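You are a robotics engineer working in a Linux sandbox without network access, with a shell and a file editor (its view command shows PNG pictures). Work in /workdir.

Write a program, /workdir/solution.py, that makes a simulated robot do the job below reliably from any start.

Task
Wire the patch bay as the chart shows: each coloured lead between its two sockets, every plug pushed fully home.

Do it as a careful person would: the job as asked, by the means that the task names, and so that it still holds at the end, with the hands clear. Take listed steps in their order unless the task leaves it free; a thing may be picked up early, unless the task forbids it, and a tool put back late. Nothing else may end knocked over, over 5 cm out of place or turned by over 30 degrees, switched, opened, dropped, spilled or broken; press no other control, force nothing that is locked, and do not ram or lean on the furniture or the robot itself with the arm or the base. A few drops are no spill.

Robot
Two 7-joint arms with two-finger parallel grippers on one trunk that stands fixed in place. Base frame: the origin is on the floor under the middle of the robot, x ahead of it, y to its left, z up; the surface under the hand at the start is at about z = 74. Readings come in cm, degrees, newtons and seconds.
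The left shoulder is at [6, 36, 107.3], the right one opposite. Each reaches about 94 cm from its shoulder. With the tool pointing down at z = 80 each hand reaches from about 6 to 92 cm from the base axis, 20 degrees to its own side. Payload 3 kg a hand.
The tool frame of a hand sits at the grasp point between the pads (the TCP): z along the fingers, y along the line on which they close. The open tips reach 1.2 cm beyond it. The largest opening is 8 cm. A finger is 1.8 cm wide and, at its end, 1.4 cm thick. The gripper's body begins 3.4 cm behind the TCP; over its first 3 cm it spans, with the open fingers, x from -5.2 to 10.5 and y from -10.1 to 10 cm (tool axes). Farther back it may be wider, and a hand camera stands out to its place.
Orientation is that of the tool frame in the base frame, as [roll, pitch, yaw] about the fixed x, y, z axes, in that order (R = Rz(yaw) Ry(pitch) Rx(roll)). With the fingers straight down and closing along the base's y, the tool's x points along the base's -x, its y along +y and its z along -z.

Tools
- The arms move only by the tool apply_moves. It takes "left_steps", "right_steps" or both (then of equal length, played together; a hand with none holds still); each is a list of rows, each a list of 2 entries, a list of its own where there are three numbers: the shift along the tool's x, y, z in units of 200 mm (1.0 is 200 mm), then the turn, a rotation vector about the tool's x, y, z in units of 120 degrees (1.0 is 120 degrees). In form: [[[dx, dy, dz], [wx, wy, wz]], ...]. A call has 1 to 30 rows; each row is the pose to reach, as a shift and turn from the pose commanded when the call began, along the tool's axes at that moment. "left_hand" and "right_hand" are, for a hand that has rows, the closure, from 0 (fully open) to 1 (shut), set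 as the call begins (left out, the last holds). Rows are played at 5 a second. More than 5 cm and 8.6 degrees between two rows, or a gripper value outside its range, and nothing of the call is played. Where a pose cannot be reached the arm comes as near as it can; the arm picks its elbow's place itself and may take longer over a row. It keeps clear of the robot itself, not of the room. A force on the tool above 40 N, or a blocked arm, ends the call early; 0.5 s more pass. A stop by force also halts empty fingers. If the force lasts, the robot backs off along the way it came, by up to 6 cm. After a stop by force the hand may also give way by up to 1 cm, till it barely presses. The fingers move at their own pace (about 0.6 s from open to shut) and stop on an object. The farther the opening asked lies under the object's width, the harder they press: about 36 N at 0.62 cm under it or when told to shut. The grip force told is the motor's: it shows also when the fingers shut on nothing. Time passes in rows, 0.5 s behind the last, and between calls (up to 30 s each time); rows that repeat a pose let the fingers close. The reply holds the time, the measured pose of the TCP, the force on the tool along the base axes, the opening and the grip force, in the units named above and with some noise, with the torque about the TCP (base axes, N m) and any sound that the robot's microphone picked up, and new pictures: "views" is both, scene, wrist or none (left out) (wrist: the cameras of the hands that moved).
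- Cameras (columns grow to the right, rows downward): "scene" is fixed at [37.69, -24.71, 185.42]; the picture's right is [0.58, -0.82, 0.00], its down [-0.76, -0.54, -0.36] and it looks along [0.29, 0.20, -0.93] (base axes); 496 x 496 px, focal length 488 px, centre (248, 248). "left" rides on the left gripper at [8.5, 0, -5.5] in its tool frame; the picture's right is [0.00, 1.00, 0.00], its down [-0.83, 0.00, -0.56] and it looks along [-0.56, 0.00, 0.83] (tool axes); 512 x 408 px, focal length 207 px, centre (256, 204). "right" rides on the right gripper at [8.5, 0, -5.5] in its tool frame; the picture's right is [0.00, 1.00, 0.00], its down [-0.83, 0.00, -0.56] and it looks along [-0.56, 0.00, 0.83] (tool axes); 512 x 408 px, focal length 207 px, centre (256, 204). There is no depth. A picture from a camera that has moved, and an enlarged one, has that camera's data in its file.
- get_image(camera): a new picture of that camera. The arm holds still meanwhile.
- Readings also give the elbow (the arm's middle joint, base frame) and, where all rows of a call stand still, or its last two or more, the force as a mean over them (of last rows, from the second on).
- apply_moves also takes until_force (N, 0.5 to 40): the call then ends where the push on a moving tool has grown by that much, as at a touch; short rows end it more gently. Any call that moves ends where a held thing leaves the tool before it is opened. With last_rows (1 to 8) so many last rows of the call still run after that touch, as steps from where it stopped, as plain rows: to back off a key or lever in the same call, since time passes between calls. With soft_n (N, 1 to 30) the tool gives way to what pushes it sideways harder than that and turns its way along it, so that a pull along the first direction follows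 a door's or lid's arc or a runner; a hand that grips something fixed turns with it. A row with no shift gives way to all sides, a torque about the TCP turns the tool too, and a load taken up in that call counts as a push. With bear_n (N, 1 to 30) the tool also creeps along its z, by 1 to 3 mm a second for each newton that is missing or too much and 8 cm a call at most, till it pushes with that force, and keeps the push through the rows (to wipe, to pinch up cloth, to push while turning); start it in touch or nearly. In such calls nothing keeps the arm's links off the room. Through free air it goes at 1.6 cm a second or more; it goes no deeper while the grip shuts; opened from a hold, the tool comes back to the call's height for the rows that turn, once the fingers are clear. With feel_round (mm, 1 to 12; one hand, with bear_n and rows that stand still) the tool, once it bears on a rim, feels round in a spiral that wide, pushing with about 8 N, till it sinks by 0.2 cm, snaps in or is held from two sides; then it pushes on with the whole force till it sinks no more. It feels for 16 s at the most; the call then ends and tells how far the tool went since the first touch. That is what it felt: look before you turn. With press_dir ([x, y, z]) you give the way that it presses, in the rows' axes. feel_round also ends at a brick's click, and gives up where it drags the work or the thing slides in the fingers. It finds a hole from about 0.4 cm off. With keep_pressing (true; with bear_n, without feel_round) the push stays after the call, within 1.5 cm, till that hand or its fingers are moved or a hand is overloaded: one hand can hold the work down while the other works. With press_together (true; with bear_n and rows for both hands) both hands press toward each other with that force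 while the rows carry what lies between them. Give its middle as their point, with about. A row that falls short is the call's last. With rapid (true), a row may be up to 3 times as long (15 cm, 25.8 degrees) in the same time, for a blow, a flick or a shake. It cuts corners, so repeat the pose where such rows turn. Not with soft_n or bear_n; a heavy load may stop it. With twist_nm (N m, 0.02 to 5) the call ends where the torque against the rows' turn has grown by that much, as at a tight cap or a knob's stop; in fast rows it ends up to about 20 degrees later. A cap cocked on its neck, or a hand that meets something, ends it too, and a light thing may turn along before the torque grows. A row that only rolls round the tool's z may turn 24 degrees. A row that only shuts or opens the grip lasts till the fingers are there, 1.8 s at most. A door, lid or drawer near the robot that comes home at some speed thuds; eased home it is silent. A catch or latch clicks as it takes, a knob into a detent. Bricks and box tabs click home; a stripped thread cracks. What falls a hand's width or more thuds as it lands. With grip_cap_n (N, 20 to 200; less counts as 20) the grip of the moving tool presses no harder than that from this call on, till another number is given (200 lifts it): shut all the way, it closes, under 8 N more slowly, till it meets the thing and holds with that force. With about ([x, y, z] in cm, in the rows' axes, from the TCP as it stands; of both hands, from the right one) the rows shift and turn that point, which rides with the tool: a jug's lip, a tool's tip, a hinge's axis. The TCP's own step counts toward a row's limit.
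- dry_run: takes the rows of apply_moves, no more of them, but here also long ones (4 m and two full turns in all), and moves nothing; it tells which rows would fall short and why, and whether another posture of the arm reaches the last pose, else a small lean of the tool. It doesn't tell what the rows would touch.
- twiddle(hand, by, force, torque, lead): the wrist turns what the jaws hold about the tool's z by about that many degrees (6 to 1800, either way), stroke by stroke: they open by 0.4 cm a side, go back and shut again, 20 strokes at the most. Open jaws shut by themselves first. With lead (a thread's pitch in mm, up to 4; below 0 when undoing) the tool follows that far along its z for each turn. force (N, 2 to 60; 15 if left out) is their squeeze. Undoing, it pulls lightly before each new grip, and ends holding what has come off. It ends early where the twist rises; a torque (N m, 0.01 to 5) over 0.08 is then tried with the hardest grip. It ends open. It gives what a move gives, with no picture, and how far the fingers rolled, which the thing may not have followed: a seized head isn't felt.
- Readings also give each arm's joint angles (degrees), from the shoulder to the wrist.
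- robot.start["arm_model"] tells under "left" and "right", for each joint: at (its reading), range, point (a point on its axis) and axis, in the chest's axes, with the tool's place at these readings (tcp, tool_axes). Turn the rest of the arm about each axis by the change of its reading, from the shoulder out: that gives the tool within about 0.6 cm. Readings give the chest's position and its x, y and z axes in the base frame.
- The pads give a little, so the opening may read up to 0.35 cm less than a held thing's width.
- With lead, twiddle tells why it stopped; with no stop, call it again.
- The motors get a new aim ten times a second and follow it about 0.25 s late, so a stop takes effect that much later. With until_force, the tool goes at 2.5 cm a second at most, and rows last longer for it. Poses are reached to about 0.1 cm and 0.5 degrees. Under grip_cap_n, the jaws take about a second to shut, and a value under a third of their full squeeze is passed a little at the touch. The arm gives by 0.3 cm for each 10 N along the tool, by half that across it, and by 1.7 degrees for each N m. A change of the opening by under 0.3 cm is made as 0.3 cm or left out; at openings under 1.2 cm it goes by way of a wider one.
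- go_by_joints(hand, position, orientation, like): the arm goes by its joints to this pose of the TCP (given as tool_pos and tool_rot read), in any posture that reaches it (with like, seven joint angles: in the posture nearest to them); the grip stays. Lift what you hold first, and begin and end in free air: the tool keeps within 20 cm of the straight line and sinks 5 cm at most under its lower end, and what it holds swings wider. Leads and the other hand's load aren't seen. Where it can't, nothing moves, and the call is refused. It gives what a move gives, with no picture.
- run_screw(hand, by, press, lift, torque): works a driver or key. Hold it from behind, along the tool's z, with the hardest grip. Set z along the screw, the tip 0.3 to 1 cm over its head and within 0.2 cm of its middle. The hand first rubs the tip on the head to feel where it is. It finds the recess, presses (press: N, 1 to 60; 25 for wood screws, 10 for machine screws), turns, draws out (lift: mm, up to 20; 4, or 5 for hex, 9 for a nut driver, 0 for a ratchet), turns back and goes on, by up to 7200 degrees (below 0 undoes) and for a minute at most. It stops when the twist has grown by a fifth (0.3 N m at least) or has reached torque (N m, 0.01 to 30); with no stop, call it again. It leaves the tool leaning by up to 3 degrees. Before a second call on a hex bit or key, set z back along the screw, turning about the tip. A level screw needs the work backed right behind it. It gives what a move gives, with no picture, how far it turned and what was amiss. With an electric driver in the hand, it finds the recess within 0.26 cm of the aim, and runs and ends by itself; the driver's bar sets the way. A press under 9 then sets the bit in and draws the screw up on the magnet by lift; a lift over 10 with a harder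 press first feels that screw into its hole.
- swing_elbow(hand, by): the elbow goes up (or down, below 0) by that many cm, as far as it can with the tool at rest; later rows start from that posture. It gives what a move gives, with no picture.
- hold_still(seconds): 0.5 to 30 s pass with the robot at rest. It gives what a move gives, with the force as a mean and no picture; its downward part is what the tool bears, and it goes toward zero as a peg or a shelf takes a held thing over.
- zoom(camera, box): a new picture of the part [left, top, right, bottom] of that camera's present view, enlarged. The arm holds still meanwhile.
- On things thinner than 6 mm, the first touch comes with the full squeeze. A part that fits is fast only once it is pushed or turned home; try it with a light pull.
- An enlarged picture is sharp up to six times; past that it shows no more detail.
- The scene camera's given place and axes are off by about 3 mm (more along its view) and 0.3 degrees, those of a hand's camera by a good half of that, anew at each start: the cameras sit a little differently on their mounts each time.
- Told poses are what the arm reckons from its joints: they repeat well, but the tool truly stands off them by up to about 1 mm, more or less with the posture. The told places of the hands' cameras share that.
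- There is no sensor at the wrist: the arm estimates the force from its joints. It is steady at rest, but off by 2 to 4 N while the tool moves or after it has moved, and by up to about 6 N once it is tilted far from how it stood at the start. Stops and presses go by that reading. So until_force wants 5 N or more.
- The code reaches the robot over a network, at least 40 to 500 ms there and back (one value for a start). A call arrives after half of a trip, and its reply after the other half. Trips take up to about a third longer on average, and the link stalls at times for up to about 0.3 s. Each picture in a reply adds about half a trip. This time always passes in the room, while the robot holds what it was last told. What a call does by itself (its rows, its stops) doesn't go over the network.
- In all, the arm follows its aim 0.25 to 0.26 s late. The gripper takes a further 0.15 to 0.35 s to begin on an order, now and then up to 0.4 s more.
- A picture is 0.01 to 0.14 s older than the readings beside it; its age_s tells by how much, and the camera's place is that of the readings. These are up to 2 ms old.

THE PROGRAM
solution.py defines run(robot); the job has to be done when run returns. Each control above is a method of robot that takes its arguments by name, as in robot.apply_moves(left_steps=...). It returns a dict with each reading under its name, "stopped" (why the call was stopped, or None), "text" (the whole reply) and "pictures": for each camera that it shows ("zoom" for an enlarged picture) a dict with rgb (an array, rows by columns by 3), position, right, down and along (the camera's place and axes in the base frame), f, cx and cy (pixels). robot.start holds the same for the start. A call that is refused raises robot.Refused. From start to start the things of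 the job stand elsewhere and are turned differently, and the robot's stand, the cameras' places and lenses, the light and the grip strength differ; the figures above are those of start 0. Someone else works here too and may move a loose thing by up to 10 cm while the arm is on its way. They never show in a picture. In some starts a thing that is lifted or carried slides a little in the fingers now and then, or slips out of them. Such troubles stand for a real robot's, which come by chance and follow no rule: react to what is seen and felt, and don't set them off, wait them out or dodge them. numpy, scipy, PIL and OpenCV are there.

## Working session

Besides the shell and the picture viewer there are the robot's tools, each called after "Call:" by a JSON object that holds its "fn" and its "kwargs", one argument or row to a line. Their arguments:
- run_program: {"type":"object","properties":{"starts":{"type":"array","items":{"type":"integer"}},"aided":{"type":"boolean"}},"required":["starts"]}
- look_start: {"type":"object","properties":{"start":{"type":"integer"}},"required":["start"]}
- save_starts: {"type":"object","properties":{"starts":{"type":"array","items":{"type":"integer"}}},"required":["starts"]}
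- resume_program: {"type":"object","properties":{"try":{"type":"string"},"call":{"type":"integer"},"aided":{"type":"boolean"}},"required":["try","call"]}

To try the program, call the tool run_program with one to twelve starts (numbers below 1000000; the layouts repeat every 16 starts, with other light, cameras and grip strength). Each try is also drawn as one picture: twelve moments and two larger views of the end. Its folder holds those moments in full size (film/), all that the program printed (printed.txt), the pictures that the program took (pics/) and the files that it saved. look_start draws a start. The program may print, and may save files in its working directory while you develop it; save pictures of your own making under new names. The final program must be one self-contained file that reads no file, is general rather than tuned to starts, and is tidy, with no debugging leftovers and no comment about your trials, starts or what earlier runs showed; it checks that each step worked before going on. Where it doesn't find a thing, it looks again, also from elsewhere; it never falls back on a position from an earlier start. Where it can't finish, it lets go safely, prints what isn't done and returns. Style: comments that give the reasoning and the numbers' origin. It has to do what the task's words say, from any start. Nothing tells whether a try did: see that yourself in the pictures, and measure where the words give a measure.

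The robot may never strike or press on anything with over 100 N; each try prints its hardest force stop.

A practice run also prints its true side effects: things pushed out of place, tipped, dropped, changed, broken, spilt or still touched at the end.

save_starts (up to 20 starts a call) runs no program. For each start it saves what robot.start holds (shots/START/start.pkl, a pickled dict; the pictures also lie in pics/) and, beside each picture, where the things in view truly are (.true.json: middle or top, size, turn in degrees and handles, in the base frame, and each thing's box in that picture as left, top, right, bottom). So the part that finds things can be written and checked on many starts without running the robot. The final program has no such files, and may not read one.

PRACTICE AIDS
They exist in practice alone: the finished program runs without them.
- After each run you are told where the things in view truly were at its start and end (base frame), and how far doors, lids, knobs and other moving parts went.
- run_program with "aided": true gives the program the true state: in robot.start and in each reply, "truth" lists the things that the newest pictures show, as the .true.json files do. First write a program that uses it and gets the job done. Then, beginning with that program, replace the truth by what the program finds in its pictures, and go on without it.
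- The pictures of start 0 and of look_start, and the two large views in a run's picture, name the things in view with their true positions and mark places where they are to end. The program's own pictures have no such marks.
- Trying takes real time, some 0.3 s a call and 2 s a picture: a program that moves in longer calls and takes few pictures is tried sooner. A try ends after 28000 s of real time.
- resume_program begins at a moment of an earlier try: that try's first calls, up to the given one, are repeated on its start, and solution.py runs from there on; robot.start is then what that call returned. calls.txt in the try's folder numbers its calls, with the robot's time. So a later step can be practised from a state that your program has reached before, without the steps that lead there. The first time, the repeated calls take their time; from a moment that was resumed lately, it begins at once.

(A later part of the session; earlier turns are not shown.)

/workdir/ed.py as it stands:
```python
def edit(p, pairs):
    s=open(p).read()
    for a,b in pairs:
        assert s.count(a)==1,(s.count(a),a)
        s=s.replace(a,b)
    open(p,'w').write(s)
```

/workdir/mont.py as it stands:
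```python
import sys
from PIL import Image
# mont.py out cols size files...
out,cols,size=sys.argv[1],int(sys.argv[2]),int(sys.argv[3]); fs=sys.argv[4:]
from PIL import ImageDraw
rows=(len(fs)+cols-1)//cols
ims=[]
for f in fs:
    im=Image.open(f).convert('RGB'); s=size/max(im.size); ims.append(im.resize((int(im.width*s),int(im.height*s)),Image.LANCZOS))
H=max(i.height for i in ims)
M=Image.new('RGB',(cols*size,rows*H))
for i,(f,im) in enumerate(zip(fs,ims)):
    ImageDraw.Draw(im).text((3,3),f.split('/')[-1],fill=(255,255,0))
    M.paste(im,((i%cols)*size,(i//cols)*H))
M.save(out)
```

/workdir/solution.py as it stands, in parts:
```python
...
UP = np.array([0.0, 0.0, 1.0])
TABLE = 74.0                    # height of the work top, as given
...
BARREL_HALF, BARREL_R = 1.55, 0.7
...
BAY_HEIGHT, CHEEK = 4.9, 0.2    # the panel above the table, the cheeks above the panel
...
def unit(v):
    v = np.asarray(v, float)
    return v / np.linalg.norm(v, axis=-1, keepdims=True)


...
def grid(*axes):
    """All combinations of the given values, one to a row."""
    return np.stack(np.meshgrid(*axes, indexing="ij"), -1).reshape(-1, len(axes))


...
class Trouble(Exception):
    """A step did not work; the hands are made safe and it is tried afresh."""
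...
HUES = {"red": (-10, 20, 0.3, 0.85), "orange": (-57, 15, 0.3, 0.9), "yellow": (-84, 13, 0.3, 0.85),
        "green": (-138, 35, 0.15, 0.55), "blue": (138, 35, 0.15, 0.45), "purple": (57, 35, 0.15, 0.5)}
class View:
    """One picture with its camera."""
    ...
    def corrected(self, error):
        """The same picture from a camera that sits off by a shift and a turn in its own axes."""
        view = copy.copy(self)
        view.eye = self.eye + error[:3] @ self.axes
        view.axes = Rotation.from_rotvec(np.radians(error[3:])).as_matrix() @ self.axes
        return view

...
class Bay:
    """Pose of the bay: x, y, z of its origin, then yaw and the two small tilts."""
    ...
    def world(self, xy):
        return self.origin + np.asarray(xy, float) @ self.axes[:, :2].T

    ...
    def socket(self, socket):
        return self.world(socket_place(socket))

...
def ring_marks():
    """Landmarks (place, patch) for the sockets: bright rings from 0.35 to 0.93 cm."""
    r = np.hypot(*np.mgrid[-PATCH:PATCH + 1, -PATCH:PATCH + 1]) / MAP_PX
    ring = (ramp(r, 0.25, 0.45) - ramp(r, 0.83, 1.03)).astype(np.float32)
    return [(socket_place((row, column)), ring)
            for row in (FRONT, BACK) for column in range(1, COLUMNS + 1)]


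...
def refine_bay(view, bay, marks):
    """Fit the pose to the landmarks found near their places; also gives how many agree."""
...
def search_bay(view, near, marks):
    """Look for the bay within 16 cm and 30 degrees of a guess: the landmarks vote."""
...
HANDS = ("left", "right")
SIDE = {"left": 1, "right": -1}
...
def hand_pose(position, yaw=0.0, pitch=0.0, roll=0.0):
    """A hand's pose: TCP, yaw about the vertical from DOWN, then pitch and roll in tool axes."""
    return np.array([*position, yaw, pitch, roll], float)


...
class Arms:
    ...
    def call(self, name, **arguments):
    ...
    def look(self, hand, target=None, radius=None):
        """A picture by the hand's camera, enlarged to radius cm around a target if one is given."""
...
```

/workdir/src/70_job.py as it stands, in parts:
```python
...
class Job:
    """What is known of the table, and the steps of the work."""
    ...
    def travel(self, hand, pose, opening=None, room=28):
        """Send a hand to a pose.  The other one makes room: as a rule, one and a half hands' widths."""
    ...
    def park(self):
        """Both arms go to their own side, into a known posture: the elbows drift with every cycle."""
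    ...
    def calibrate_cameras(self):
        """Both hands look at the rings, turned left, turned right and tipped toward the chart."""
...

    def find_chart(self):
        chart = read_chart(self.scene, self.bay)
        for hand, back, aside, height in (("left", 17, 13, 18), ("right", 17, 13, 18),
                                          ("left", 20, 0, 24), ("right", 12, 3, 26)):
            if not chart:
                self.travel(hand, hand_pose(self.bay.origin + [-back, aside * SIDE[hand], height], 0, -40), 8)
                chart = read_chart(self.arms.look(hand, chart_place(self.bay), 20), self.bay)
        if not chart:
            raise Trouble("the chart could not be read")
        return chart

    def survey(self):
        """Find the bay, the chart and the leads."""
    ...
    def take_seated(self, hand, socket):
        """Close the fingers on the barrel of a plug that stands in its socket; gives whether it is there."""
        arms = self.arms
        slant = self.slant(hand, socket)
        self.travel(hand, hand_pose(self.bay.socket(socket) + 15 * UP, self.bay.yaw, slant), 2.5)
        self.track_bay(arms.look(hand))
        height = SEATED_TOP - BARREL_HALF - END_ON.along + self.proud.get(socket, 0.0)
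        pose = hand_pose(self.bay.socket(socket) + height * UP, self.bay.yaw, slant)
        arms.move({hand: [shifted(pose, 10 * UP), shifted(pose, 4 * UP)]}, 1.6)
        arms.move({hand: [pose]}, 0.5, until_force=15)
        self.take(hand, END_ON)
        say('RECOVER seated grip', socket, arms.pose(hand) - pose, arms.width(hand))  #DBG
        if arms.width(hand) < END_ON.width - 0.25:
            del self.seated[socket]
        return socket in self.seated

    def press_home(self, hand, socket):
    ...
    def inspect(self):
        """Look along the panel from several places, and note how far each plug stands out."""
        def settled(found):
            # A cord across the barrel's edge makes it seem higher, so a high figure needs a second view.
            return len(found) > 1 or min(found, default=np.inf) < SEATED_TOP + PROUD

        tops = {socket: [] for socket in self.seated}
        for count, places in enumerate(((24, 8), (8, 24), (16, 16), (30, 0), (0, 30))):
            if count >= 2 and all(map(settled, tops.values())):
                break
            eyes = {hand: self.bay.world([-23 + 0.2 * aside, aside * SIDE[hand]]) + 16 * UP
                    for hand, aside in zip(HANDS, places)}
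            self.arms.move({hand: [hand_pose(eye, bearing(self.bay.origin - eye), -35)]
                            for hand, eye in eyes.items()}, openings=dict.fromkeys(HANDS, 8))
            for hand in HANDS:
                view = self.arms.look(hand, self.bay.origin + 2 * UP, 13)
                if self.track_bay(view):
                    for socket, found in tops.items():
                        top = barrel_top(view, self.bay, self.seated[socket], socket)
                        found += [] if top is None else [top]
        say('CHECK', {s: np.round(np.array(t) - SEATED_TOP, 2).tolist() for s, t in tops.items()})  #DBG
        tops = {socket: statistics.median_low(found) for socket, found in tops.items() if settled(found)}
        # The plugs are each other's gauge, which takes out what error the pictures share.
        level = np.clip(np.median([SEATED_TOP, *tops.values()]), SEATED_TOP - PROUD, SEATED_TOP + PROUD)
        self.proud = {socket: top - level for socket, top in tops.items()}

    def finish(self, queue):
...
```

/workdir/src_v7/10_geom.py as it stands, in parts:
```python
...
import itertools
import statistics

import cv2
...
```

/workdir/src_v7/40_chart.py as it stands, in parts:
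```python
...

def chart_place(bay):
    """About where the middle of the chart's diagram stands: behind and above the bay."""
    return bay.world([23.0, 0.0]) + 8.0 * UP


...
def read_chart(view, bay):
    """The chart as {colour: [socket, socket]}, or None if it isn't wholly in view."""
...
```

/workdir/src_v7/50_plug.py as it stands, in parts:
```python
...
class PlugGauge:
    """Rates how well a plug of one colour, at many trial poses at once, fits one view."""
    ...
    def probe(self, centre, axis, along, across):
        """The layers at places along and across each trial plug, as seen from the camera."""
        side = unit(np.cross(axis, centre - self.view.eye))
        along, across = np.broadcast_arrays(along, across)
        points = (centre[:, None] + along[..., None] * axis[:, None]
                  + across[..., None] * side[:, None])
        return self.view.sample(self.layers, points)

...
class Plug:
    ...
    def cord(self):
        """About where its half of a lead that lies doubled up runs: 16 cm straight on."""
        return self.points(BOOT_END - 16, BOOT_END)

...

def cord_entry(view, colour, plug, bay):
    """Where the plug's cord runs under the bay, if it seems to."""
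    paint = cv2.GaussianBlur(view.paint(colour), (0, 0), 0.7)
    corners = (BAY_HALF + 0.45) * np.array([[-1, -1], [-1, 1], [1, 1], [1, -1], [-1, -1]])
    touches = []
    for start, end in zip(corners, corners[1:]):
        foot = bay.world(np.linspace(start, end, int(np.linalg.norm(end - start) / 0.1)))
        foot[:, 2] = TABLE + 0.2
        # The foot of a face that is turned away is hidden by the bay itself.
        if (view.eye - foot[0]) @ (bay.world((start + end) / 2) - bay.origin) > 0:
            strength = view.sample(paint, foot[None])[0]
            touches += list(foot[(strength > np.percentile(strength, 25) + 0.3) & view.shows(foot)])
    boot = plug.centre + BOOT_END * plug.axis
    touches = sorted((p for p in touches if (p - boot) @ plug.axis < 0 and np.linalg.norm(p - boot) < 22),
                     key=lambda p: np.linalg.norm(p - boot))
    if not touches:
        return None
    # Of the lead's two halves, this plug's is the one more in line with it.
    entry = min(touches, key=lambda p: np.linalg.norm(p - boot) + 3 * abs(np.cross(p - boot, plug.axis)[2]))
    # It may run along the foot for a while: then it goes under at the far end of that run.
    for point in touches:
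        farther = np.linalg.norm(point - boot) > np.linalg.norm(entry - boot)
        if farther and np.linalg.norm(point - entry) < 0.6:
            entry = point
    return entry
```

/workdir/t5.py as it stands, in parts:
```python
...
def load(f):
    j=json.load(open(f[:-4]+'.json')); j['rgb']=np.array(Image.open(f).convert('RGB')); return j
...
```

View /workdir/v/a.png

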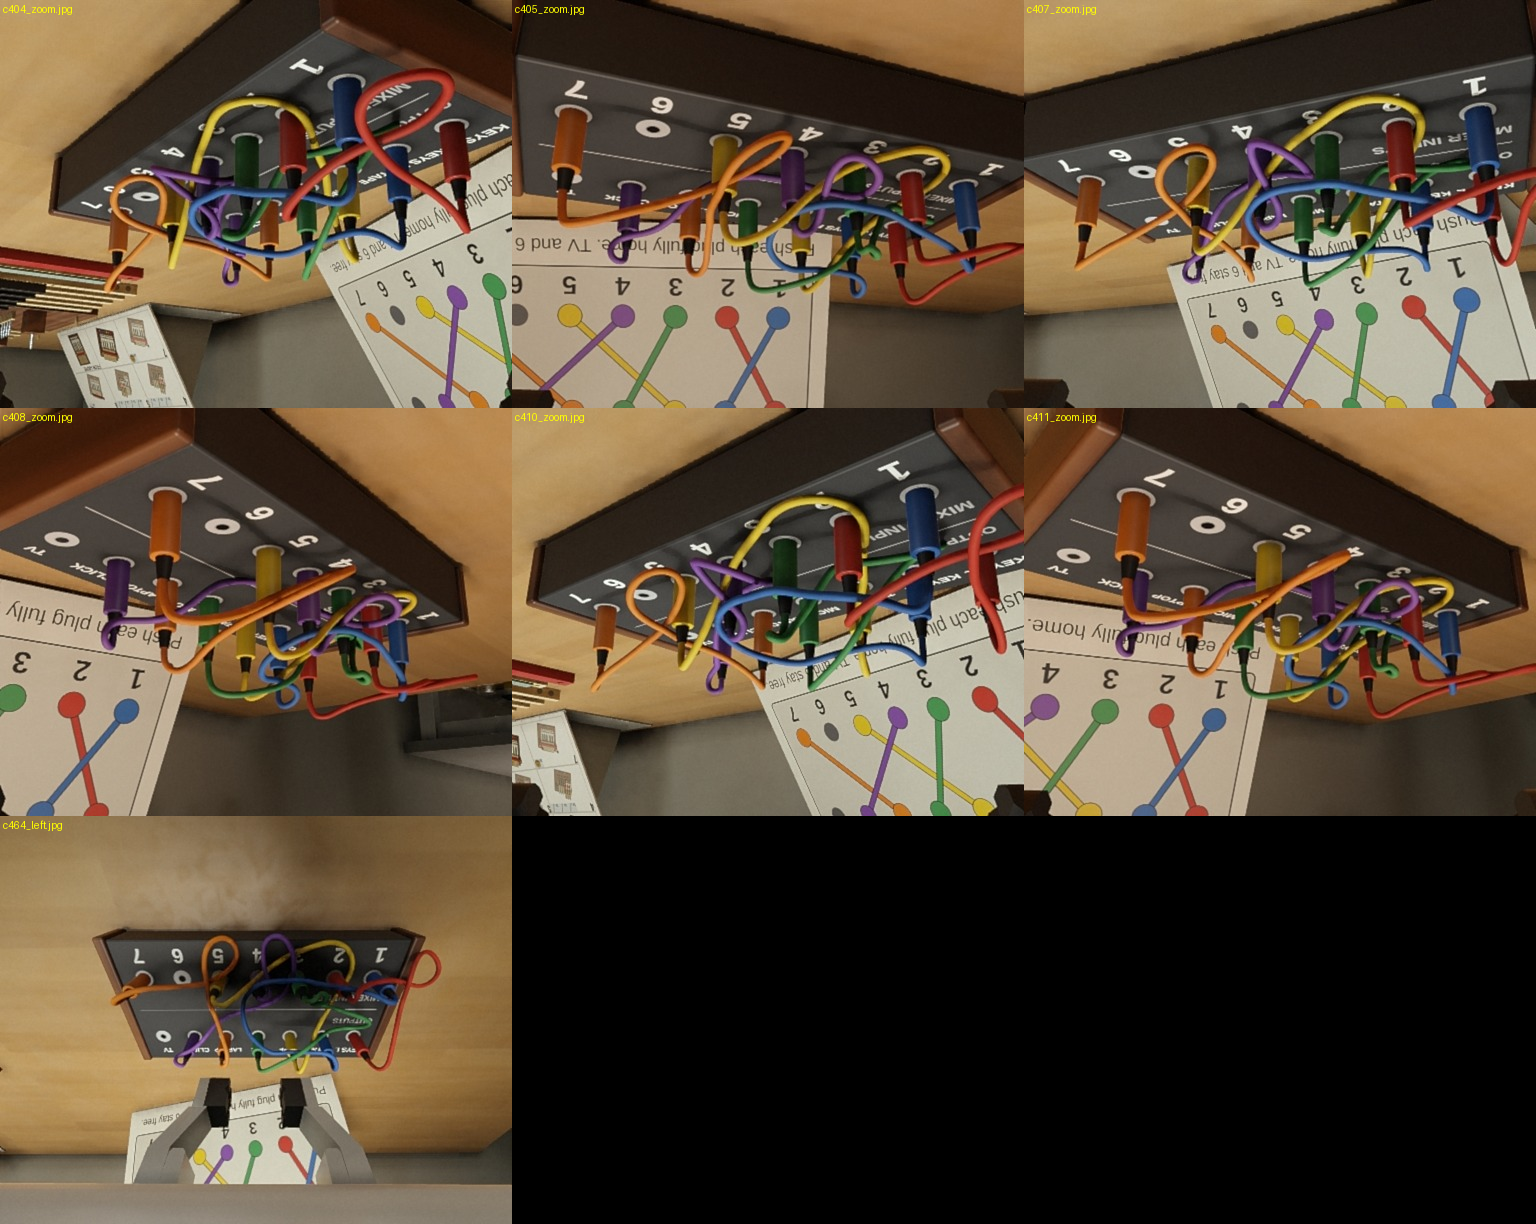

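```bash
cd /workdir && cat > /tmp/edits4.py <<'EOF'
from ed import edit
edit('src/40_chart.py', [
('''def chart_place(bay):
    """About where the middle of the chart's diagram stands: behind and above the bay."""
    return bay.world([23.0, 0.0]) + 8.0 * UP
''','''def chart_place(bay, aside=0.0):
    """About where the middle of the chart's diagram stands: behind and above the bay."""
    return bay.world([23.0, aside]) + 8.0 * UP
'''),
])
edit('src/70_job.py', [
('''        chart = read_chart(self.scene, self.bay)
        for hand, back, aside, height in (("left", 17, 13, 18), ("right", 17, 13, 18),
                                          ("left", 20, 0, 24), ("right", 12, 3, 26)):
            if not chart:
                self.travel(hand, hand_pose(self.bay.origin + [-back, aside * SIDE[hand], height], 0, -40), 8)
                chart = read_chart(self.arms.look(hand, chart_place(self.bay), 20), self.bay)
        if not chart:
            raise Trouble("the chart could not be read")
        return chart
''','''        for view in self.chart_views():
            if chart := read_chart(view, self.bay):
                return chart
        raise Trouble("the chart could not be read")
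'''),
('''    def find_chart(self):
''','''    def chart_views(self):
        """Pictures that may show the chart, the cheapest first; the arms can hide it from the scene camera."""
        yield self.scene
        for hand, back, aside, height in (("left", 20, 3, 24), ("right", 12, 3, 26),
                                          ("left", 17, 13, 20), ("right", 17, 13, 20)):
            self.travel(hand, hand_pose(self.bay.origin + [-back, aside * SIDE[hand], height], 0, -40), 8)
            # The chart need not stand square behind the bay.
            for shift in (0, -12, 12):
                yield self.arms.look(hand, chart_place(self.bay, shift), 26)
        self.park()
        yield View(self.arms.call("get_image", camera="scene")["pictures"]["scene"])

    def find_chart(self):
'''),
])
edit('src/50_plug.py', [
('''def cord_entry(view''','''def barrel_foot_shows(view, bay, colour, socket):
    """Whether the colour comes down to 0.4 cm above the panel at a socket, and wider than a cord."""
    mouth, up = bay.socket(socket), bay.axes[:, 2]
    toward = view.eye - mouth
    face = mouth + BARREL_R * unit(toward - (toward @ up) * up)
    along, across = grid([0.4, 0.65, 0.9], [-0.35, 0, 0.35]).T
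    return PlugGauge(view, colour, mouth, 0.08).probe(face[None], up[None], along, across)[..., 0].min() > 0.4


def cord_entry(view'''),
])
EOF
PYTHONPATH=. python /tmp/edits4.py; cat > t20.py <<'EOF'
import sys, glob, pickle, re
exec(open('solution.py').read())
say = lambda *a: None
from PIL import Image
for run in sys.argv[1:]:
    d = 'runs/%s/' % run
    pose, marks, seated = pickle.load(open(d + 'final.pkl', 'rb'))
    log = open(d + 'log.txt').read().split('\n')
    end = int(re.match(r'\[(\d+)', next(l for l in log if 'CHECK' in l)).group(1))
    last = max(int(re.match(r'\[(\d+)', l).group(1)) for l in log if ' feel ' in l)
    feet = {s: '' for s in [*seated, (-1, 6), (1, 7)]}; wrong = 0; lifted = 0; n = 0
    for f in sorted(glob.glob(d + 'c*_zoom.jpg')):
        k = int(re.search(r'c(\d+)_', f).group(1))
        if not last + 9 < k <= end: continue
        s = pickle.load(open(d + 'c%03d.pkl' % k, 'rb')); s['pic']['rgb'] = np.array(Image.open(f))
        view = View(s['pic']).corrected(s['err'][s['camera']])
        bay, count = refine_bay(view, Bay(pose), marks)
        if count < 6: continue
        for so in seated:
            feet[so] += 'x' if barrel_foot_shows(view, bay, seated[so], so) else '.'
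            low = Bay(bay.pose - [0, 0, 0.8, 0, 0, 0]); n += 1
            lifted += barrel_foot_shows(view, low, seated[so], so)
        wrong += sum(barrel_foot_shows(view, bay, c, so) for c in HUES for so in [(-1, 6), (1, 7)])
    print(run, ' '.join(feet[s] for s in sorted(seated)), 'empty', wrong, 'as if 0.8 proud', lifted, '/', n)
EOF
./mk.sh; python t20.py 043_start103 043_start104 043_start107 043_start108 043_start110 035_start80 035_start82 035_start83 035_start85 035_start89 035_start93
```

```text
1788 solution.py
043_start103 xxxxxx.xx. .xxxx..xx. x.xxx.x... .xx...xxx. .xxx.x...x xxxxxxxxxx xx..x.xxx. ......x... .....x.x.. .xxxx..... ...xxx.xxx .x.x.....x empty 0 as if 0.8 proud 1 / 120
043_start104 xxxxxx xxxxxx xxx.xx xxxxxx xxx.xx xx.x.x xx..x. ..x... ..xx.x .xx.xx xx.xx. xx.xx. empty 0 as if 0.8 proud 0 / 72
043_start107 xxxx .xxx xxxx xxx. .xxx .xxx xx.. ..x. .xx. .xx. x..x ...x empty 0 as if 0.8 proud 0 / 48
043_start108 .xx. xxxx xxxx x.x. x.xx xxxx xx.. x.x. ..xx .xx. x... .x.x empty 0 as if 0.8 proud 1 / 48
043_start110 xxxx x.x. .xxx ...x xxxx xxxx xx.. x.x. ..xx ..xx xx.x .x.x empty 0 as if 0.8 proud 0 / 48
035_start80 xxx.x. .x...x xx.x.x .xxxxx xxxxxx ...... x...x. ...... .....x .xx... ...... .x.x.. empty 0 as if 0.8 proud 0 / 72
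035_start82 xxxx xxx. x.x. x..x .x.x xxxx xx.. x... ..x. .xxx x..x .x.x empty 0 as if 0.8 proud 0 / 48
035_start83 xxxxxxxxxx xxxx.xxxxx x.x.x..xx. x.x.x.x... x.xxxxxxxx xx.x.xxxxx xx..x.xxx. x.x.x..xx. ......xx.x ..xxx..... x..xxx.xxx .x.x..x..x empty 0 as if 0.8 proud 1 / 120
035_start85 xxxx x.x. x.x. .x.x xxx. xxxx xx.. ..x. .x.. .xx. ..xx .x.x empty 1 as if 0.8 proud 0 / 48
035_start89 xxxx xxx. .x.x x.xx xxx. ..xx xx.. x... ..xx ..xx .x.. xx.x empty 0 as if 0.8 proud 0 / 48
035_start93 .xxx xxxx xxxx xxxx xxx. xx.x xx.. ..x. ..x. .xx. x..x .x.x empty 0 as if 0.8 proud 0 / 48
```

Call:
{"fn": "save_starts", "kwargs": {
  "starts": [500,501,502,503,504,505,506,507,508,509,510,511,512,513,514,515,516,517,518,519]
}}

```text
shots/500: start.pkl, pics/000_scene.true.json, pics/000_right.true.json, pics/000_left.true.json
shots/501: start.pkl, pics/000_scene.true.json, pics/000_right.true.json, pics/000_left.true.json
shots/502: start.pkl, pics/000_scene.true.json, pics/000_right.true.json, pics/000_left.true.json
shots/503: start.pkl, pics/000_scene.true.json, pics/000_right.true.json, pics/000_left.true.json
shots/504: start.pkl, pics/000_scene.true.json, pics/000_right.true.json, pics/000_left.true.json
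shots/505: start.pkl, pics/000_scene.true.json, pics/000_right.true.json, pics/000_left.true.json
shots/506: start.pkl, pics/000_scene.true.json, pics/000_right.true.json, pics/000_left.true.json
shots/507: start.pkl, pics/000_scene.true.json, pics/000_right.true.json, pics/000_left.true.json
shots/508: start.pkl, pics/000_scene.true.json, pics/000_right.true.json, pics/000_left.true.json
shots/509: start.pkl, pics/000_scene.true.json, pics/000_right.true.json, pics/000_left.true.json
shots/510: start.pkl, pics/000_scene.true.json, pics/000_right.true.json, pics/000_left.true.json
shots/511: start.pkl, pics/000_scene.true.json, pics/000_right.true.json, pics/000_left.true.json
shots/512: start.pkl, pics/000_scene.true.json, pics/000_right.true.json, pics/000_left.true.json
shots/513: start.pkl, pics/000_scene.true.json, pics/000_right.true.json, pics/000_left.true.json
shots/514: start.pkl, pics/000_scene.true.json, pics/000_right.true.json, pics/000_left.true.json
shots/515: start.pkl, pics/000_scene.true.json, pics/000_right.true.json, pics/000_left.true.json
shots/516: start.pkl, pics/000_scene.true.json, pics/000_right.true.json, pics/000_left.true.json
shots/517: start.pkl, pics/000_scene.true.json, pics/000_right.true.json, pics/000_left.true.json
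shots/518: start.pkl, pics/000_scene.true.json, pics/000_right.true.json, pics/000_left.true.json
shots/519: start.pkl, pics/000_scene.true.json, pics/000_right.true.json, pics/000_left.true.json
```

```bash
cd /workdir; grep -c "barrel_foot_shows" src/*.py; grep -n "def chart_views" src/70_job.py; cat > t21.py <<'EOF'
import sys, glob, pickle
exec(open('solution.py').read())
say = lambda *a: None
right = {'blue': [(-1, 1), (1, 2)], 'red': [(-1, 2), (1, 1)], 'green': [(-1, 3), (1, 4)], 'purple': [(-1, 4), (1, 6)], 'yellow': [(-1, 5), (1, 3)], 'orange': [(-1, 7), (1, 5)]}
for k in sys.argv[1:]:
    st = pickle.load(open(f'shots/{k}/start.pkl', 'rb'))
    middle = Bay([66, 0, TABLE + BAY_HEIGHT, 0, 0, 0])
    fits = [search_bay(View(st['pictures'][h]), middle, ring_marks()) for h in HANDS]
    bay, count = max(fits, key=lambda f: f[1])
    chart = read_chart(View(st['pictures']['scene']), bay)
    print(k, int(k) % 16, bay.pose[[0, 1, 3]].round(1), [f[1] for f in fits], 'unread' if chart is None else 'ok' if chart == right else chart, np.round(st['pictures']['scene']['position']))
EOF
python t21.py $(seq 500 519) 100 4
```

```text
src/10_geom.py:0
src/20_view.py:0
src/30_bay.py:0
src/40_chart.py:0
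src/50_plug.py:1
src/60_arms.py:0
src/70_job.py:0
180:    def chart_views(self):
500 4 [67.5 -3.3  5.3] [14, 13] ok [ 24.  -2. 186.]
501 5 [67.2 -7.9  3.5] [14, 13] ok [ 34.  26. 184.]
502 6 [71.6  2.7  2. ] [14, 14] ok [ 28. -12. 219.]
503 7 [61.   5.7 -0.4] [14, 14] ok [ 42. -11. 180.]
504 8 [73.2  3.2 -0.3] [14, 14] ok [ 28.   6. 214.]
505 9 [ 63.4 -13.3   6.8] [14, 14] unread [ 35. -24. 185.]
506 10 [63.7 -8.2  0.1] [13, 14] ok [ 34. -14. 181.]
507 11 [67.3 -8.3  1.8] [14, 14] unread [ 27.  -4. 178.]
508 12 [63.1  1.9 -1.2] [13, 13] ok [ 25.   9. 182.]
509 13 [62.6 -8.4 -6.5] [14, 14] ok [  3.  59. 141.]
510 14 [64.9  7.7 -5. ] [14, 13] ok [ 23.  -4. 186.]
511 15 [69.9  2.4 -5.2] [14, 14] unread [ -1.  90. 171.]
512 0 [63.  -3.3 -3.4] [14, 14] ok [ 17. -86. 125.]
513 1 [65.  -3.2  5.2] [14, 14] unread [  7.   9. 215.]
514 2 [68.2  2.4 -2.1] [14, 14] ok [ 31. -72. 136.]
515 3 [63.  -3.1 -0.6] [14, 12] ok [ 21.  -8. 183.]
516 4 [67.6 -3.   5.2] [14, 13] ok [ 33. -32. 185.]
517 5 [67.5 -7.9  3.3] [14, 14] ok [ 40. -40. 184.]
518 6 [71.   2.6  1.9] [14, 11] ok [ 39. -24. 183.]
519 7 [60.9  5.9 -0.5] [14, 11] unread [-15.  82. 154.]
100 4 [67.5 -3.3  5.4] [14, 14] unread [ -3. 121. 197.]
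4 4 [67.4 -3.1  5.5] [14, 13] unread [ -0.  60. 143.]
```

```bash
cd /workdir && cat > /tmp/edits5.py <<'EOF'
from ed import edit
edit('src/70_job.py', [
('''        tops = {socket: [] for socket in self.seated}
''','''        tops, feet = {socket: [] for socket in self.seated}, set()
'''),
('''                        found += [] if top is None else [top]
''','''                        found += [] if top is None else [top]
                        if barrel_foot_shows(view, self.bay, self.seated[socket], socket):
                            feet.add(socket)
'''),
('''        tops = {socket: statistics.median_low(found) for socket, found in tops.items() if settled(found)}
''','''        say('FEET missing', set(tops) - feet)  #DBG
        tops = {socket: sorted(found)[len(found) // 4] for socket, found in tops.items() if settled(found)}
'''),
('''        self.proud = {socket: top - level for socket, top in tops.items()}
''','''        # Where the top is hidden, a barrel that reaches down to the panel bears out what was felt.
        self.proud.update(dict.fromkeys(feet, 0.0))
        self.proud.update({socket: top - level for socket, top in tops.items()})
'''),
('''            # A cord across the barrel's edge makes it seem higher, so a high figure needs a second view.
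''','''            # A cord across the barrel's edge makes it seem higher, so a high figure needs a second
            # view, and of several figures the lower quartile counts.
'''),
('''        del self.seated[socket]
        axis =''','''        del self.seated[socket]
        self.proud.pop(socket, None)
        axis ='''),
])
edit('src/10_geom.py', [('import statistics\n', '')])
EOF
PYTHONPATH=. python /tmp/edits5.py; cat > e35.py <<'EOF'
def run(robot):
    right = {'blue': [(-1, 1), (1, 2)], 'red': [(-1, 2), (1, 1)], 'green': [(-1, 3), (1, 4)], 'purple': [(-1, 4), (1, 6)], 'yellow': [(-1, 5), (1, 3)], 'orange': [(-1, 7), (1, 5)]}
    job = Job(robot)
    job.calibrate_cameras()
    out = ''
    for view in job.chart_views():
        chart = read_chart(view, job.bay)
        out += '.' if chart is None else 'o' if chart == right else 'W'
    say('CHARTS', out)
    job.chart_views = lambda: [job.scene]
    job.find_chart = lambda: right
    job.calibrate_cameras = lambda: None
    job.survey()
    job.park()
EOF
./mk.sh e35.py
```

```text
1808 solution.py
```

Call:
{"fn": "run_program", "kwargs": {
  "starts": [100,505,507,511,513,519,502,504],
  "aided": true
}}

```text
start 100: the program ran to its end; ended at 41 s after 35 calls; force stops 0; side effects: none; picture: runs/046_start100/film.png
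truly, at the start (base frame, cm): red patch lead middle [54.7, 24.7, 74.5]; red plug middle [43.2, 23.1, 74.7], turned 109.0 degrees; red plug middle [44.7, 19.2, 74.7], turned -60.0 degrees; blue patch lead middle [76.1, -48.2, 74.3]; blue plug middle [66.2, -42.4, 74.7], turned 49.0 degrees; blue plug middle [64.5, -46.3, 74.7], turned 62.0 degrees; yellow patch lead middle [58.4, -16.8, 74.3]; yellow plug middle [48.2, -11.0, 74.7], turned -106.0 degrees; yellow plug middle [46.9, -15.0, 74.7], turned 69.0 degrees; green patch lead middle [77.7, 37.2, 74.3]; green plug middle [66.0, 37.8, 74.7], turned 75.0 degrees; green plug middle [66.6, 33.7, 74.7], turned -71.0 degrees; orange patch lead middle [63.8, -21.8, 74.4]; orange plug middle [52.5, -23.4, 74.7], turned -155.0 degrees; orange plug middle [53.1, -26.8, 74.7], turned -73.0 degrees; purple patch lead middle [66.8, 23.9, 74.3]
truly, at the end (base frame, cm): red patch lead middle [54.7, 24.7, 74.5]; red plug middle [43.2, 23.1, 74.7], turned 109.0 degrees; red plug middle [44.7, 19.2, 74.7], turned -60.0 degrees; blue patch lead middle [76.1, -48.2, 74.3]; blue plug middle [66.2, -42.4, 74.7], turned 49.0 degrees; blue plug middle [64.5, -46.3, 74.7], turned 62.0 degrees; yellow patch lead middle [58.4, -16.8, 74.3]; yellow plug middle [48.2, -11.0, 74.7], turned -106.0 degrees; yellow plug middle [46.9, -15.0, 74.7], turned 69.0 degrees; green patch lead middle [77.7, 37.2, 74.3]; green plug middle [66.0, 37.8, 74.7], turned 75.0 degrees; green plug middle [66.6, 33.7, 74.7], turned -71.0 degrees; orange patch lead middle [63.8, -21.8, 74.4]; orange plug middle [52.5, -23.4, 74.7], turned -155.0 degrees; orange plug middle [53.1, -26.8, 74.7], turned -73.0 degrees; purple patch lead middle [66.8, 23.9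, 74.3]

start 505: the program ran to its end; ended at 41 s after 35 calls; force stops 0; side effects: none; picture: runs/046_start505/film.png
truly, at the start (base frame, cm): red patch lead middle [75.8, 18.2, 74.4]; red plug middle [64.2, 18.7, 74.7], turned -170.0 degrees; red plug middle [64.8, 14.4, 74.7], turned -66.0 degrees; blue patch lead middle [67.9, -53.4, 74.3]; blue plug middle [56.3, -53.2, 74.7], turned 20.0 degrees; blue plug middle [57.0, -57.3, 74.7], turned 90.0 degrees; yellow patch lead middle [54.6, -29.8, 74.3]; yellow plug middle [47.2, -20.6, 74.7], turned -26.0 degrees; yellow plug middle [45.1, -24.2, 74.7], turned 55.0 degrees; green patch lead middle [63.9, 18.1, 74.3]; green plug middle [52.5, 20.7, 74.7], turned 53.0 degrees; green plug middle [52.4, 16.5, 74.7], turned 63.0 degrees; orange patch lead middle [57.5, -41.1, 74.3]; orange plug middle [45.8, -41.3, 74.7], turned 69.0 degrees; orange plug middle [46.7, -45.4, 74.7], turned 90.0 degrees; purple patch lead middle [60.1, 8.1, 74.3]
truly, at the end (base frame, cm): red patch lead middle [75.8, 18.2, 74.4]; red plug middle [64.2, 18.7, 74.7], turned -170.0 degrees; red plug middle [64.8, 14.4, 74.7], turned -66.0 degrees; blue patch lead middle [67.9, -53.4, 74.3]; blue plug middle [56.3, -53.2, 74.7], turned 20.0 degrees; blue plug middle [57.0, -57.3, 74.7], turned 90.0 degrees; yellow patch lead middle [54.6, -29.8, 74.3]; yellow plug middle [47.2, -20.6, 74.7], turned -26.0 degrees; yellow plug middle [45.1, -24.2, 74.7], turned 55.0 degrees; green patch lead middle [63.9, 18.1, 74.3]; green plug middle [52.5, 20.7, 74.7], turned 53.0 degrees; green plug middle [52.4, 16.5, 74.7], turned 63.0 degrees; orange patch lead middle [57.5, -41.1, 74.3]; orange plug middle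 [45.8, -41.3, 74.7], turned 69.0 degrees; orange plug middle [46.7, -45.4, 74.7], turned 90.0 degrees; purple patch lead middle [60.1, 8.1, 74.3]

start 507: the program ran to its end; ended at 47 s after 35 calls; force stops 0; side effects: none; picture: runs/046_start507/film.png
truly, at the start (base frame, cm): red patch lead middle [66.2, 20.6, 74.3]; red plug middle [54.9, 23.3, 74.7], turned -59.0 degrees; red plug middle [54.7, 19.2, 74.7], turned -83.0 degrees; blue patch lead middle [56.5, -32.4, 74.3]; blue plug middle [44.9, -31.4, 74.7], turned 71.0 degrees; blue plug middle [45.3, -35.6, 74.7], turned 74.0 degrees; yellow patch lead middle [56.5, -19.4, 74.3]; yellow plug middle [45.0, -21.1, 74.7], turned -20.0 degrees; yellow plug middle [46.3, -25.1, 74.7], turned 96.0 degrees; green patch lead middle [73.8, 30.9, 74.3]; green plug middle [62.7, 34.7, 74.7], turned 60.0 degrees; green plug middle [62.1, 30.5, 74.7], turned -87.0 degrees; orange patch lead middle [66.9, -32.9, 74.4]; orange plug middle [56.4, -27.9, 74.7], turned 71.0 degrees; orange plug middle [55.2, -32.1, 74.7], turned 140.0 degrees; purple patch lead middle [79.0, 13.1, 74.3]
truly, at the end (base frame, cm): red patch lead middle [66.2, 20.6, 74.3]; red plug middle [54.9, 23.3, 74.7], turned -59.0 degrees; red plug middle [54.7, 19.2, 74.7], turned -83.0 degrees; blue patch lead middle [56.5, -32.4, 74.3]; blue plug middle [44.9, -31.4, 74.7], turned 71.0 degrees; blue plug middle [45.3, -35.6, 74.7], turned 74.0 degrees; yellow patch lead middle [56.5, -19.4, 74.3]; yellow plug middle [45.0, -21.1, 74.7], turned -20.0 degrees; yellow plug middle [46.3, -25.1, 74.7], turned 96.0 degrees; green patch lead middle [73.8, 30.9, 74.3]; green plug middle [62.7, 34.7, 74.7], turned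 60.0 degrees; green plug middle [62.1, 30.5, 74.7], turned -87.0 degrees; orange patch lead middle [66.9, -32.9, 74.4]; orange plug middle [56.4, -27.9, 74.7], turned 71.0 degrees; orange plug middle [55.2, -32.1, 74.7], turned 140.0 degrees; purple patch lead middle [79.0, 13.1, 74.3]

start 511: the program ran to its end; ended at 55 s after 35 calls; force stops 0; side effects: none; picture: runs/046_start511/film.png
truly, at the start (base frame, cm): red patch lead middle [72.0, 32.6, 74.3]; red plug middle [60.5, 33.7, 74.7], turned -63.0 degrees; red plug middle [60.8, 29.5, 74.7], turned -74.0 degrees; blue patch lead middle [84.9, -45.3, 74.3]; blue plug middle [76.6, -37.2, 74.7], turned 24.0 degrees; blue plug middle [74.3, -40.6, 74.7], turned 43.0 degrees; yellow patch lead middle [65.8, -16.1, 74.3]; yellow plug middle [54.2, -16.4, 74.7], turned 100.0 degrees; yellow plug middle [55.1, -20.6, 74.7], turned 97.0 degrees; green patch lead middle [80.2, 34.5, 74.5]; green plug middle [71.7, 42.4, 74.7], turned 55.0 degrees; green plug middle [69.4, 39.0, 74.7], turned 71.0 degrees; orange patch lead middle [81.1, -30.4, 74.3]; orange plug middle [70.2, -26.3, 74.7], turned 48.0 degrees; orange plug middle [69.5, -30.4, 74.7], turned 69.0 degrees; purple patch lead middle [74.3, 23.8, 74.3]
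truly, at the end (base frame, cm): red patch lead middle [72.0, 32.6, 74.3]; red plug middle [60.5, 33.7, 74.7], turned -63.0 degrees; red plug middle [60.8, 29.5, 74.7], turned -74.0 degrees; blue patch lead middle [84.9, -45.3, 74.3]; blue plug middle [76.6, -37.2, 74.7], turned 24.0 degrees; blue plug middle [74.3, -40.6, 74.7], turned 43.0 degrees; yellow patch lead middle [65.8, -16.1, 74.3]; yellow plug middle [54.2, -16.4, 74.7], turned 100.0 degrees; yellow plug middle [55.1, -20.6, 74.7], turned 97.0 degrees; green patch lead middle [80.2, 34.5, 74.5]; green plug middle [71.7, 42.4, 74.7], turned 55.0 degrees; green plug middle [69.4, 39.0, 74.7], turned 71.0 degrees; orange patch lead middle [81.1, -30.4, 74.3]; orange plug middle [70.2, -26.3, 74.7], turned 48.0 degrees; orange plug middle [69.5, -30.4, 74.7], turned 69.0 degrees; purple patch lead middle [74.3, 23.8, 74.3]

start 513: the program ran to its end; ended at 40 s after 35 calls; force stops 0; side effects: none; picture: runs/046_start513/film.png
truly, at the start (base frame, cm): red patch lead middle [81.1, 26.4, 74.3]; red plug middle [70.5, 27.6, 74.7], turned -82.0 degrees; red plug middle [70.6, 23.4, 74.7], turned -76.0 degrees; blue patch lead middle [57.9, -35.1, 74.3]; blue plug middle [46.8, -31.4, 74.7], turned -75.0 degrees; blue plug middle [47.5, -35.5, 74.7], turned 95.0 degrees; yellow patch lead middle [56.2, -24.1, 74.3]; yellow plug middle [46.3, -17.9, 74.7], turned 45.0 degrees; yellow plug middle [44.7, -21.8, 74.7], turned 48.0 degrees; green patch lead middle [78.9, 40.9, 74.3]; green plug middle [67.9, 37.0, 74.7], turned 98.0 degrees; green plug middle [70.0, 33.4, 74.7], turned -48.0 degrees; orange patch lead middle [75.1, -28.1, 74.3]; orange plug middle [63.7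, -30.9, 74.7], turned 89.0 degrees; orange plug middle [65.5, -34.7, 74.7], turned 63.0 degrees; purple patch lead middle [65.3, 13.2, 74.3]
truly, at the end (base frame, cm): red patch lead middle [81.1, 26.4, 74.3]; red plug middle [70.5, 27.6, 74.7], turned -82.0 degrees; red plug middle [70.6, 23.4, 74.7], turned -76.0 degrees; blue patch lead middle [57.9, -35.1, 74.3]; blue plug middle [46.8, -31.4, 74.7], turned -75.0 degrees; blue plug middle [47.5, -35.5, 74.7], turned 95.0 degrees; yellow patch lead middle [56.2, -24.1, 74.3]; yellow plug middle [46.3, -17.9, 74.7], turned 45.0 degrees; yellow plug middle [44.7, -21.8, 74.7], turned 48.0 degrees; green patch lead middle [78.9, 40.9, 74.3]; green plug middle [67.9, 37.0, 74.7], turned 98.0 degrees; green plug middle [70.0, 33.4, 74.7], turned -48.0 degrees; orange patch lead middle [75.1, -28.1, 74.3]; orange plug middle [63.7, -30.9, 74.7], turned 89.0 degrees; orange plug middle [65.5, -34.7, 74.7], turned 63.0 degrees; purple patch lead middle [65.3, 13.2, 74.3]

start 519: the program ran to its end; ended at 53 s after 35 calls; force stops 0; side effects: none; picture: runs/046_start519/film.png
truly, at the start (base frame, cm): red patch lead middle [76.6, 31.4, 74.3]; red plug middle [68.1, 39.5, 74.7], turned 13.0 degrees; red plug middle [65.8, 35.9, 74.7], turned -113.0 degrees; blue patch lead middle [74.0, -29.9, 74.3]; blue plug middle [62.5, -29.1, 74.7], turned 17.0 degrees; blue plug middle [62.9, -33.3, 74.7], turned 87.0 degrees; yellow patch lead middle [69.3, -14.8, 74.3]; yellow plug middle [57.8, -12.7, 74.7], turned 73.0 degrees; yellow plug middle [57.8, -16.9, 74.7], turned 79.0 degrees; green patch lead middle [59.5, 41.1, 74.3]; green plug middle [47.8, 41.6, 74.7], turned 72.0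 degrees; green plug middle [48.4, 37.4, 74.7], turned -58.0 degrees; orange patch lead middle [73.6, -21.3, 74.3]; orange plug middle [62.0, -20.1, 74.7], turned 62.0 degrees; orange plug middle [62.3, -24.3, 74.7], turned 83.0 degrees; purple patch lead middle [53.8, 10.5, 74.3]
truly, at the end (base frame, cm): red patch lead middle [76.6, 31.4, 74.3]; red plug middle [68.1, 39.5, 74.7], turned 13.0 degrees; red plug middle [65.8, 35.9, 74.7], turned -113.0 degrees; blue patch lead middle [74.0, -29.9, 74.3]; blue plug middle [62.5, -29.1, 74.7], turned 17.0 degrees; blue plug middle [62.9, -33.3, 74.7], turned 87.0 degrees; yellow patch lead middle [69.3, -14.8, 74.3]; yellow plug middle [57.8, -12.7, 74.7], turned 73.0 degrees; yellow plug middle [57.8, -16.9, 74.7], turned 79.0 degrees; green patch lead middle [59.5, 41.1, 74.3]; green plug middle [47.8, 41.6, 74.7], turned 72.0 degrees; green plug middle [48.4, 37.4, 74.7], turned -58.0 degrees; orange patch lead middle [73.6, -21.3, 74.3]; orange plug middle [62.0, -20.1, 74.7], turned 62.0 degrees; orange plug middle [62.3, -24.3, 74.7], turned 83.0 degrees; purple patch lead middle [53.8, 10.5, 74.3]

start 502: the program ran to its end; ended at 42 s after 35 calls; force stops 0; side effects: none; picture: runs/046_start502/film.png
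truly, at the start (base frame, cm): red patch lead middle [63.8, 20.3, 74.4]; red plug middle [53.5, 25.8, 74.7], turned 58.0 degrees; red plug middle [52.3, 21.9, 74.7], turned -105.0 degrees; blue patch lead middle [71.4, -37.9, 74.3]; blue plug middle [60.0, -35.6, 74.7], turned 9.0 degrees; blue plug middle [60.0, -39.8, 74.7], turned 80.0 degrees; yellow patch lead middle [66.9, -10.0, 74.3]; yellow plug middle [55.4, -8.3, 74.7], turned -70.0 degrees; yellow plug middle [55.5, -12.5, 74.7], turned 63.0 degrees; green patch lead middle [73.4, 36.7, 74.3]; green plug middle [63.8, 43.4, 74.7], turned 43.0 degrees; green plug middle [62.1, 39.6, 74.7], turned -103.0 degrees; orange patch lead middle [74.5, -23.5, 74.3]; orange plug middle [62.9, -24.6, 74.7], turned 73.0 degrees; orange plug middle [64.1, -28.7, 74.7], turned 95.0 degrees; purple patch lead middle [64.8, 15.6, 74.4]
truly, at the end (base frame, cm): red patch lead middle [63.8, 20.3, 74.4]; red plug middle [53.5, 25.8, 74.7], turned 58.0 degrees; red plug middle [52.3, 21.9, 74.7], turned -105.0 degrees; blue patch lead middle [71.4, -37.9, 74.3]; blue plug middle [60.0, -35.6, 74.7], turned 9.0 degrees; blue plug middle [60.0, -39.8, 74.7], turned 80.0 degrees; yellow patch lead middle [66.9, -10.0, 74.3]; yellow plug middle [55.4, -8.3, 74.7], turned -70.0 degrees; yellow plug middle [55.5, -12.5, 74.7], turned 63.0 degrees; green patch lead middle [73.4, 36.7, 74.3]; green plug middle [63.8, 43.4, 74.7], turned 43.0 degrees; green plug middle [62.1, 39.6, 74.7], turned -103.0 degrees; orange patch lead middle [74.5, -23.5, 74.3]; orange plug middle [62.9, -24.6, 74.7], turned 73.0 degrees; orange plug middle [64.1, -28.7, 74.7], turned 95.0 degrees; purple patch lead middle [64.8, 15.6, 74.4]

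start 504: the program ran to its end; ended at 42 s after 35 calls; force stops 0; side effects: none; picture: runs/046_start504/film.png
truly, at the start (base frame, cm): red patch lead middle [82.5, 33.3, 74.3]; red plug middle [71.0, 34.3, 74.7], turned -55.0 degrees; red plug middle [71.3, 30.1, 74.7], turned -77.0 degrees; blue patch lead middle [82.9, -31.8, 74.3]; blue plug middle [71.6, -34.4, 74.7], turned 34.0 degrees; blue plug middle [73.2, -38.3, 74.7], turned 104.0 degrees; yellow patch lead middle [76.0, -16.5, 74.3]; yellow plug middle [64.4, -17.8, 74.7], turned 105.0 degrees; yellow plug middle [65.6, -21.8, 74.7], turned 104.0 degrees; green patch lead middle [61.2, 40.2, 74.3]; green plug middle [49.7, 38.4, 74.7], turned 87.0 degrees; green plug middle [51.1, 34.5, 74.7], turned -59.0 degrees; orange patch lead middle [65.0, -27.2, 74.3]; orange plug middle [53.7, -24.4, 74.7], turned 54.0 degrees; orange plug middle [53.4, -28.5, 74.7], turned 75.0 degrees; purple patch lead middle [60.5, 19.5, 74.3]
truly, at the end (base frame, cm): red patch lead middle [82.5, 33.3, 74.3]; red plug middle [71.0, 34.3, 74.7], turned -55.0 degrees; red plug middle [71.3, 30.1, 74.7], turned -77.0 degrees; blue patch lead middle [82.9, -31.8, 74.3]; blue plug middle [71.6, -34.4, 74.7], turned 34.0 degrees; blue plug middle [73.2, -38.3, 74.7], turned 104.0 degrees; yellow patch lead middle [76.0, -16.5, 74.3]; yellow plug middle [64.4, -17.8, 74.7], turned 105.0 degrees; yellow plug middle [65.6, -21.8, 74.7], turned 104.0 degrees; green patch lead middle [61.2, 40.2, 74.3]; green plug middle [49.7, 38.4, 74.7], turned 87.0 degrees; green plug middle [51.1, 34.5, 74.7], turned -59.0 degrees; orange patch lead middle [65.0, -27.2, 74.3]; orange plug middle [53.7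, -24.4, 74.7], turned 54.0 degrees; orange plug middle [53.4, -28.5, 74.7], turned 75.0 degrees; purple patch lead middle [60.5, 19.5, 74.3]
  return _methods._mean(a, axis=axis, dtype=dtype,
  ret = um.true_divide(
```

```bash
cd /workdir; grep -H CHARTS runs/046_*/log.txt; python mont.py v/a.png 4 384 $(ls runs/046_start100/c0[12]*_zoom.jpg | head -12)
```

```text
runs/046_start100/log.txt:[28 28s] CHARTS .oo.oo.oo.oo.o
runs/046_start502/log.txt:[28 31s] CHARTS ooo.oo.oo.oo.o
runs/046_start504/log.txt:[28 30s] CHARTS ooo.oo.oo.oo.o
runs/046_start505/log.txt:[28 28s] CHARTS .ooooooooooooo
runs/046_start507/log.txt:[28 34s] CHARTS .ooooooooooooo
runs/046_start511/log.txt:[28 41s] CHARTS .o.oo.oo.oo.oo
runs/046_start513/log.txt:[28 28s] CHARTS .o.oo.oo.oo.o.
runs/046_start519/log.txt:[28 39s] CHARTS .oooooooooooo.
```

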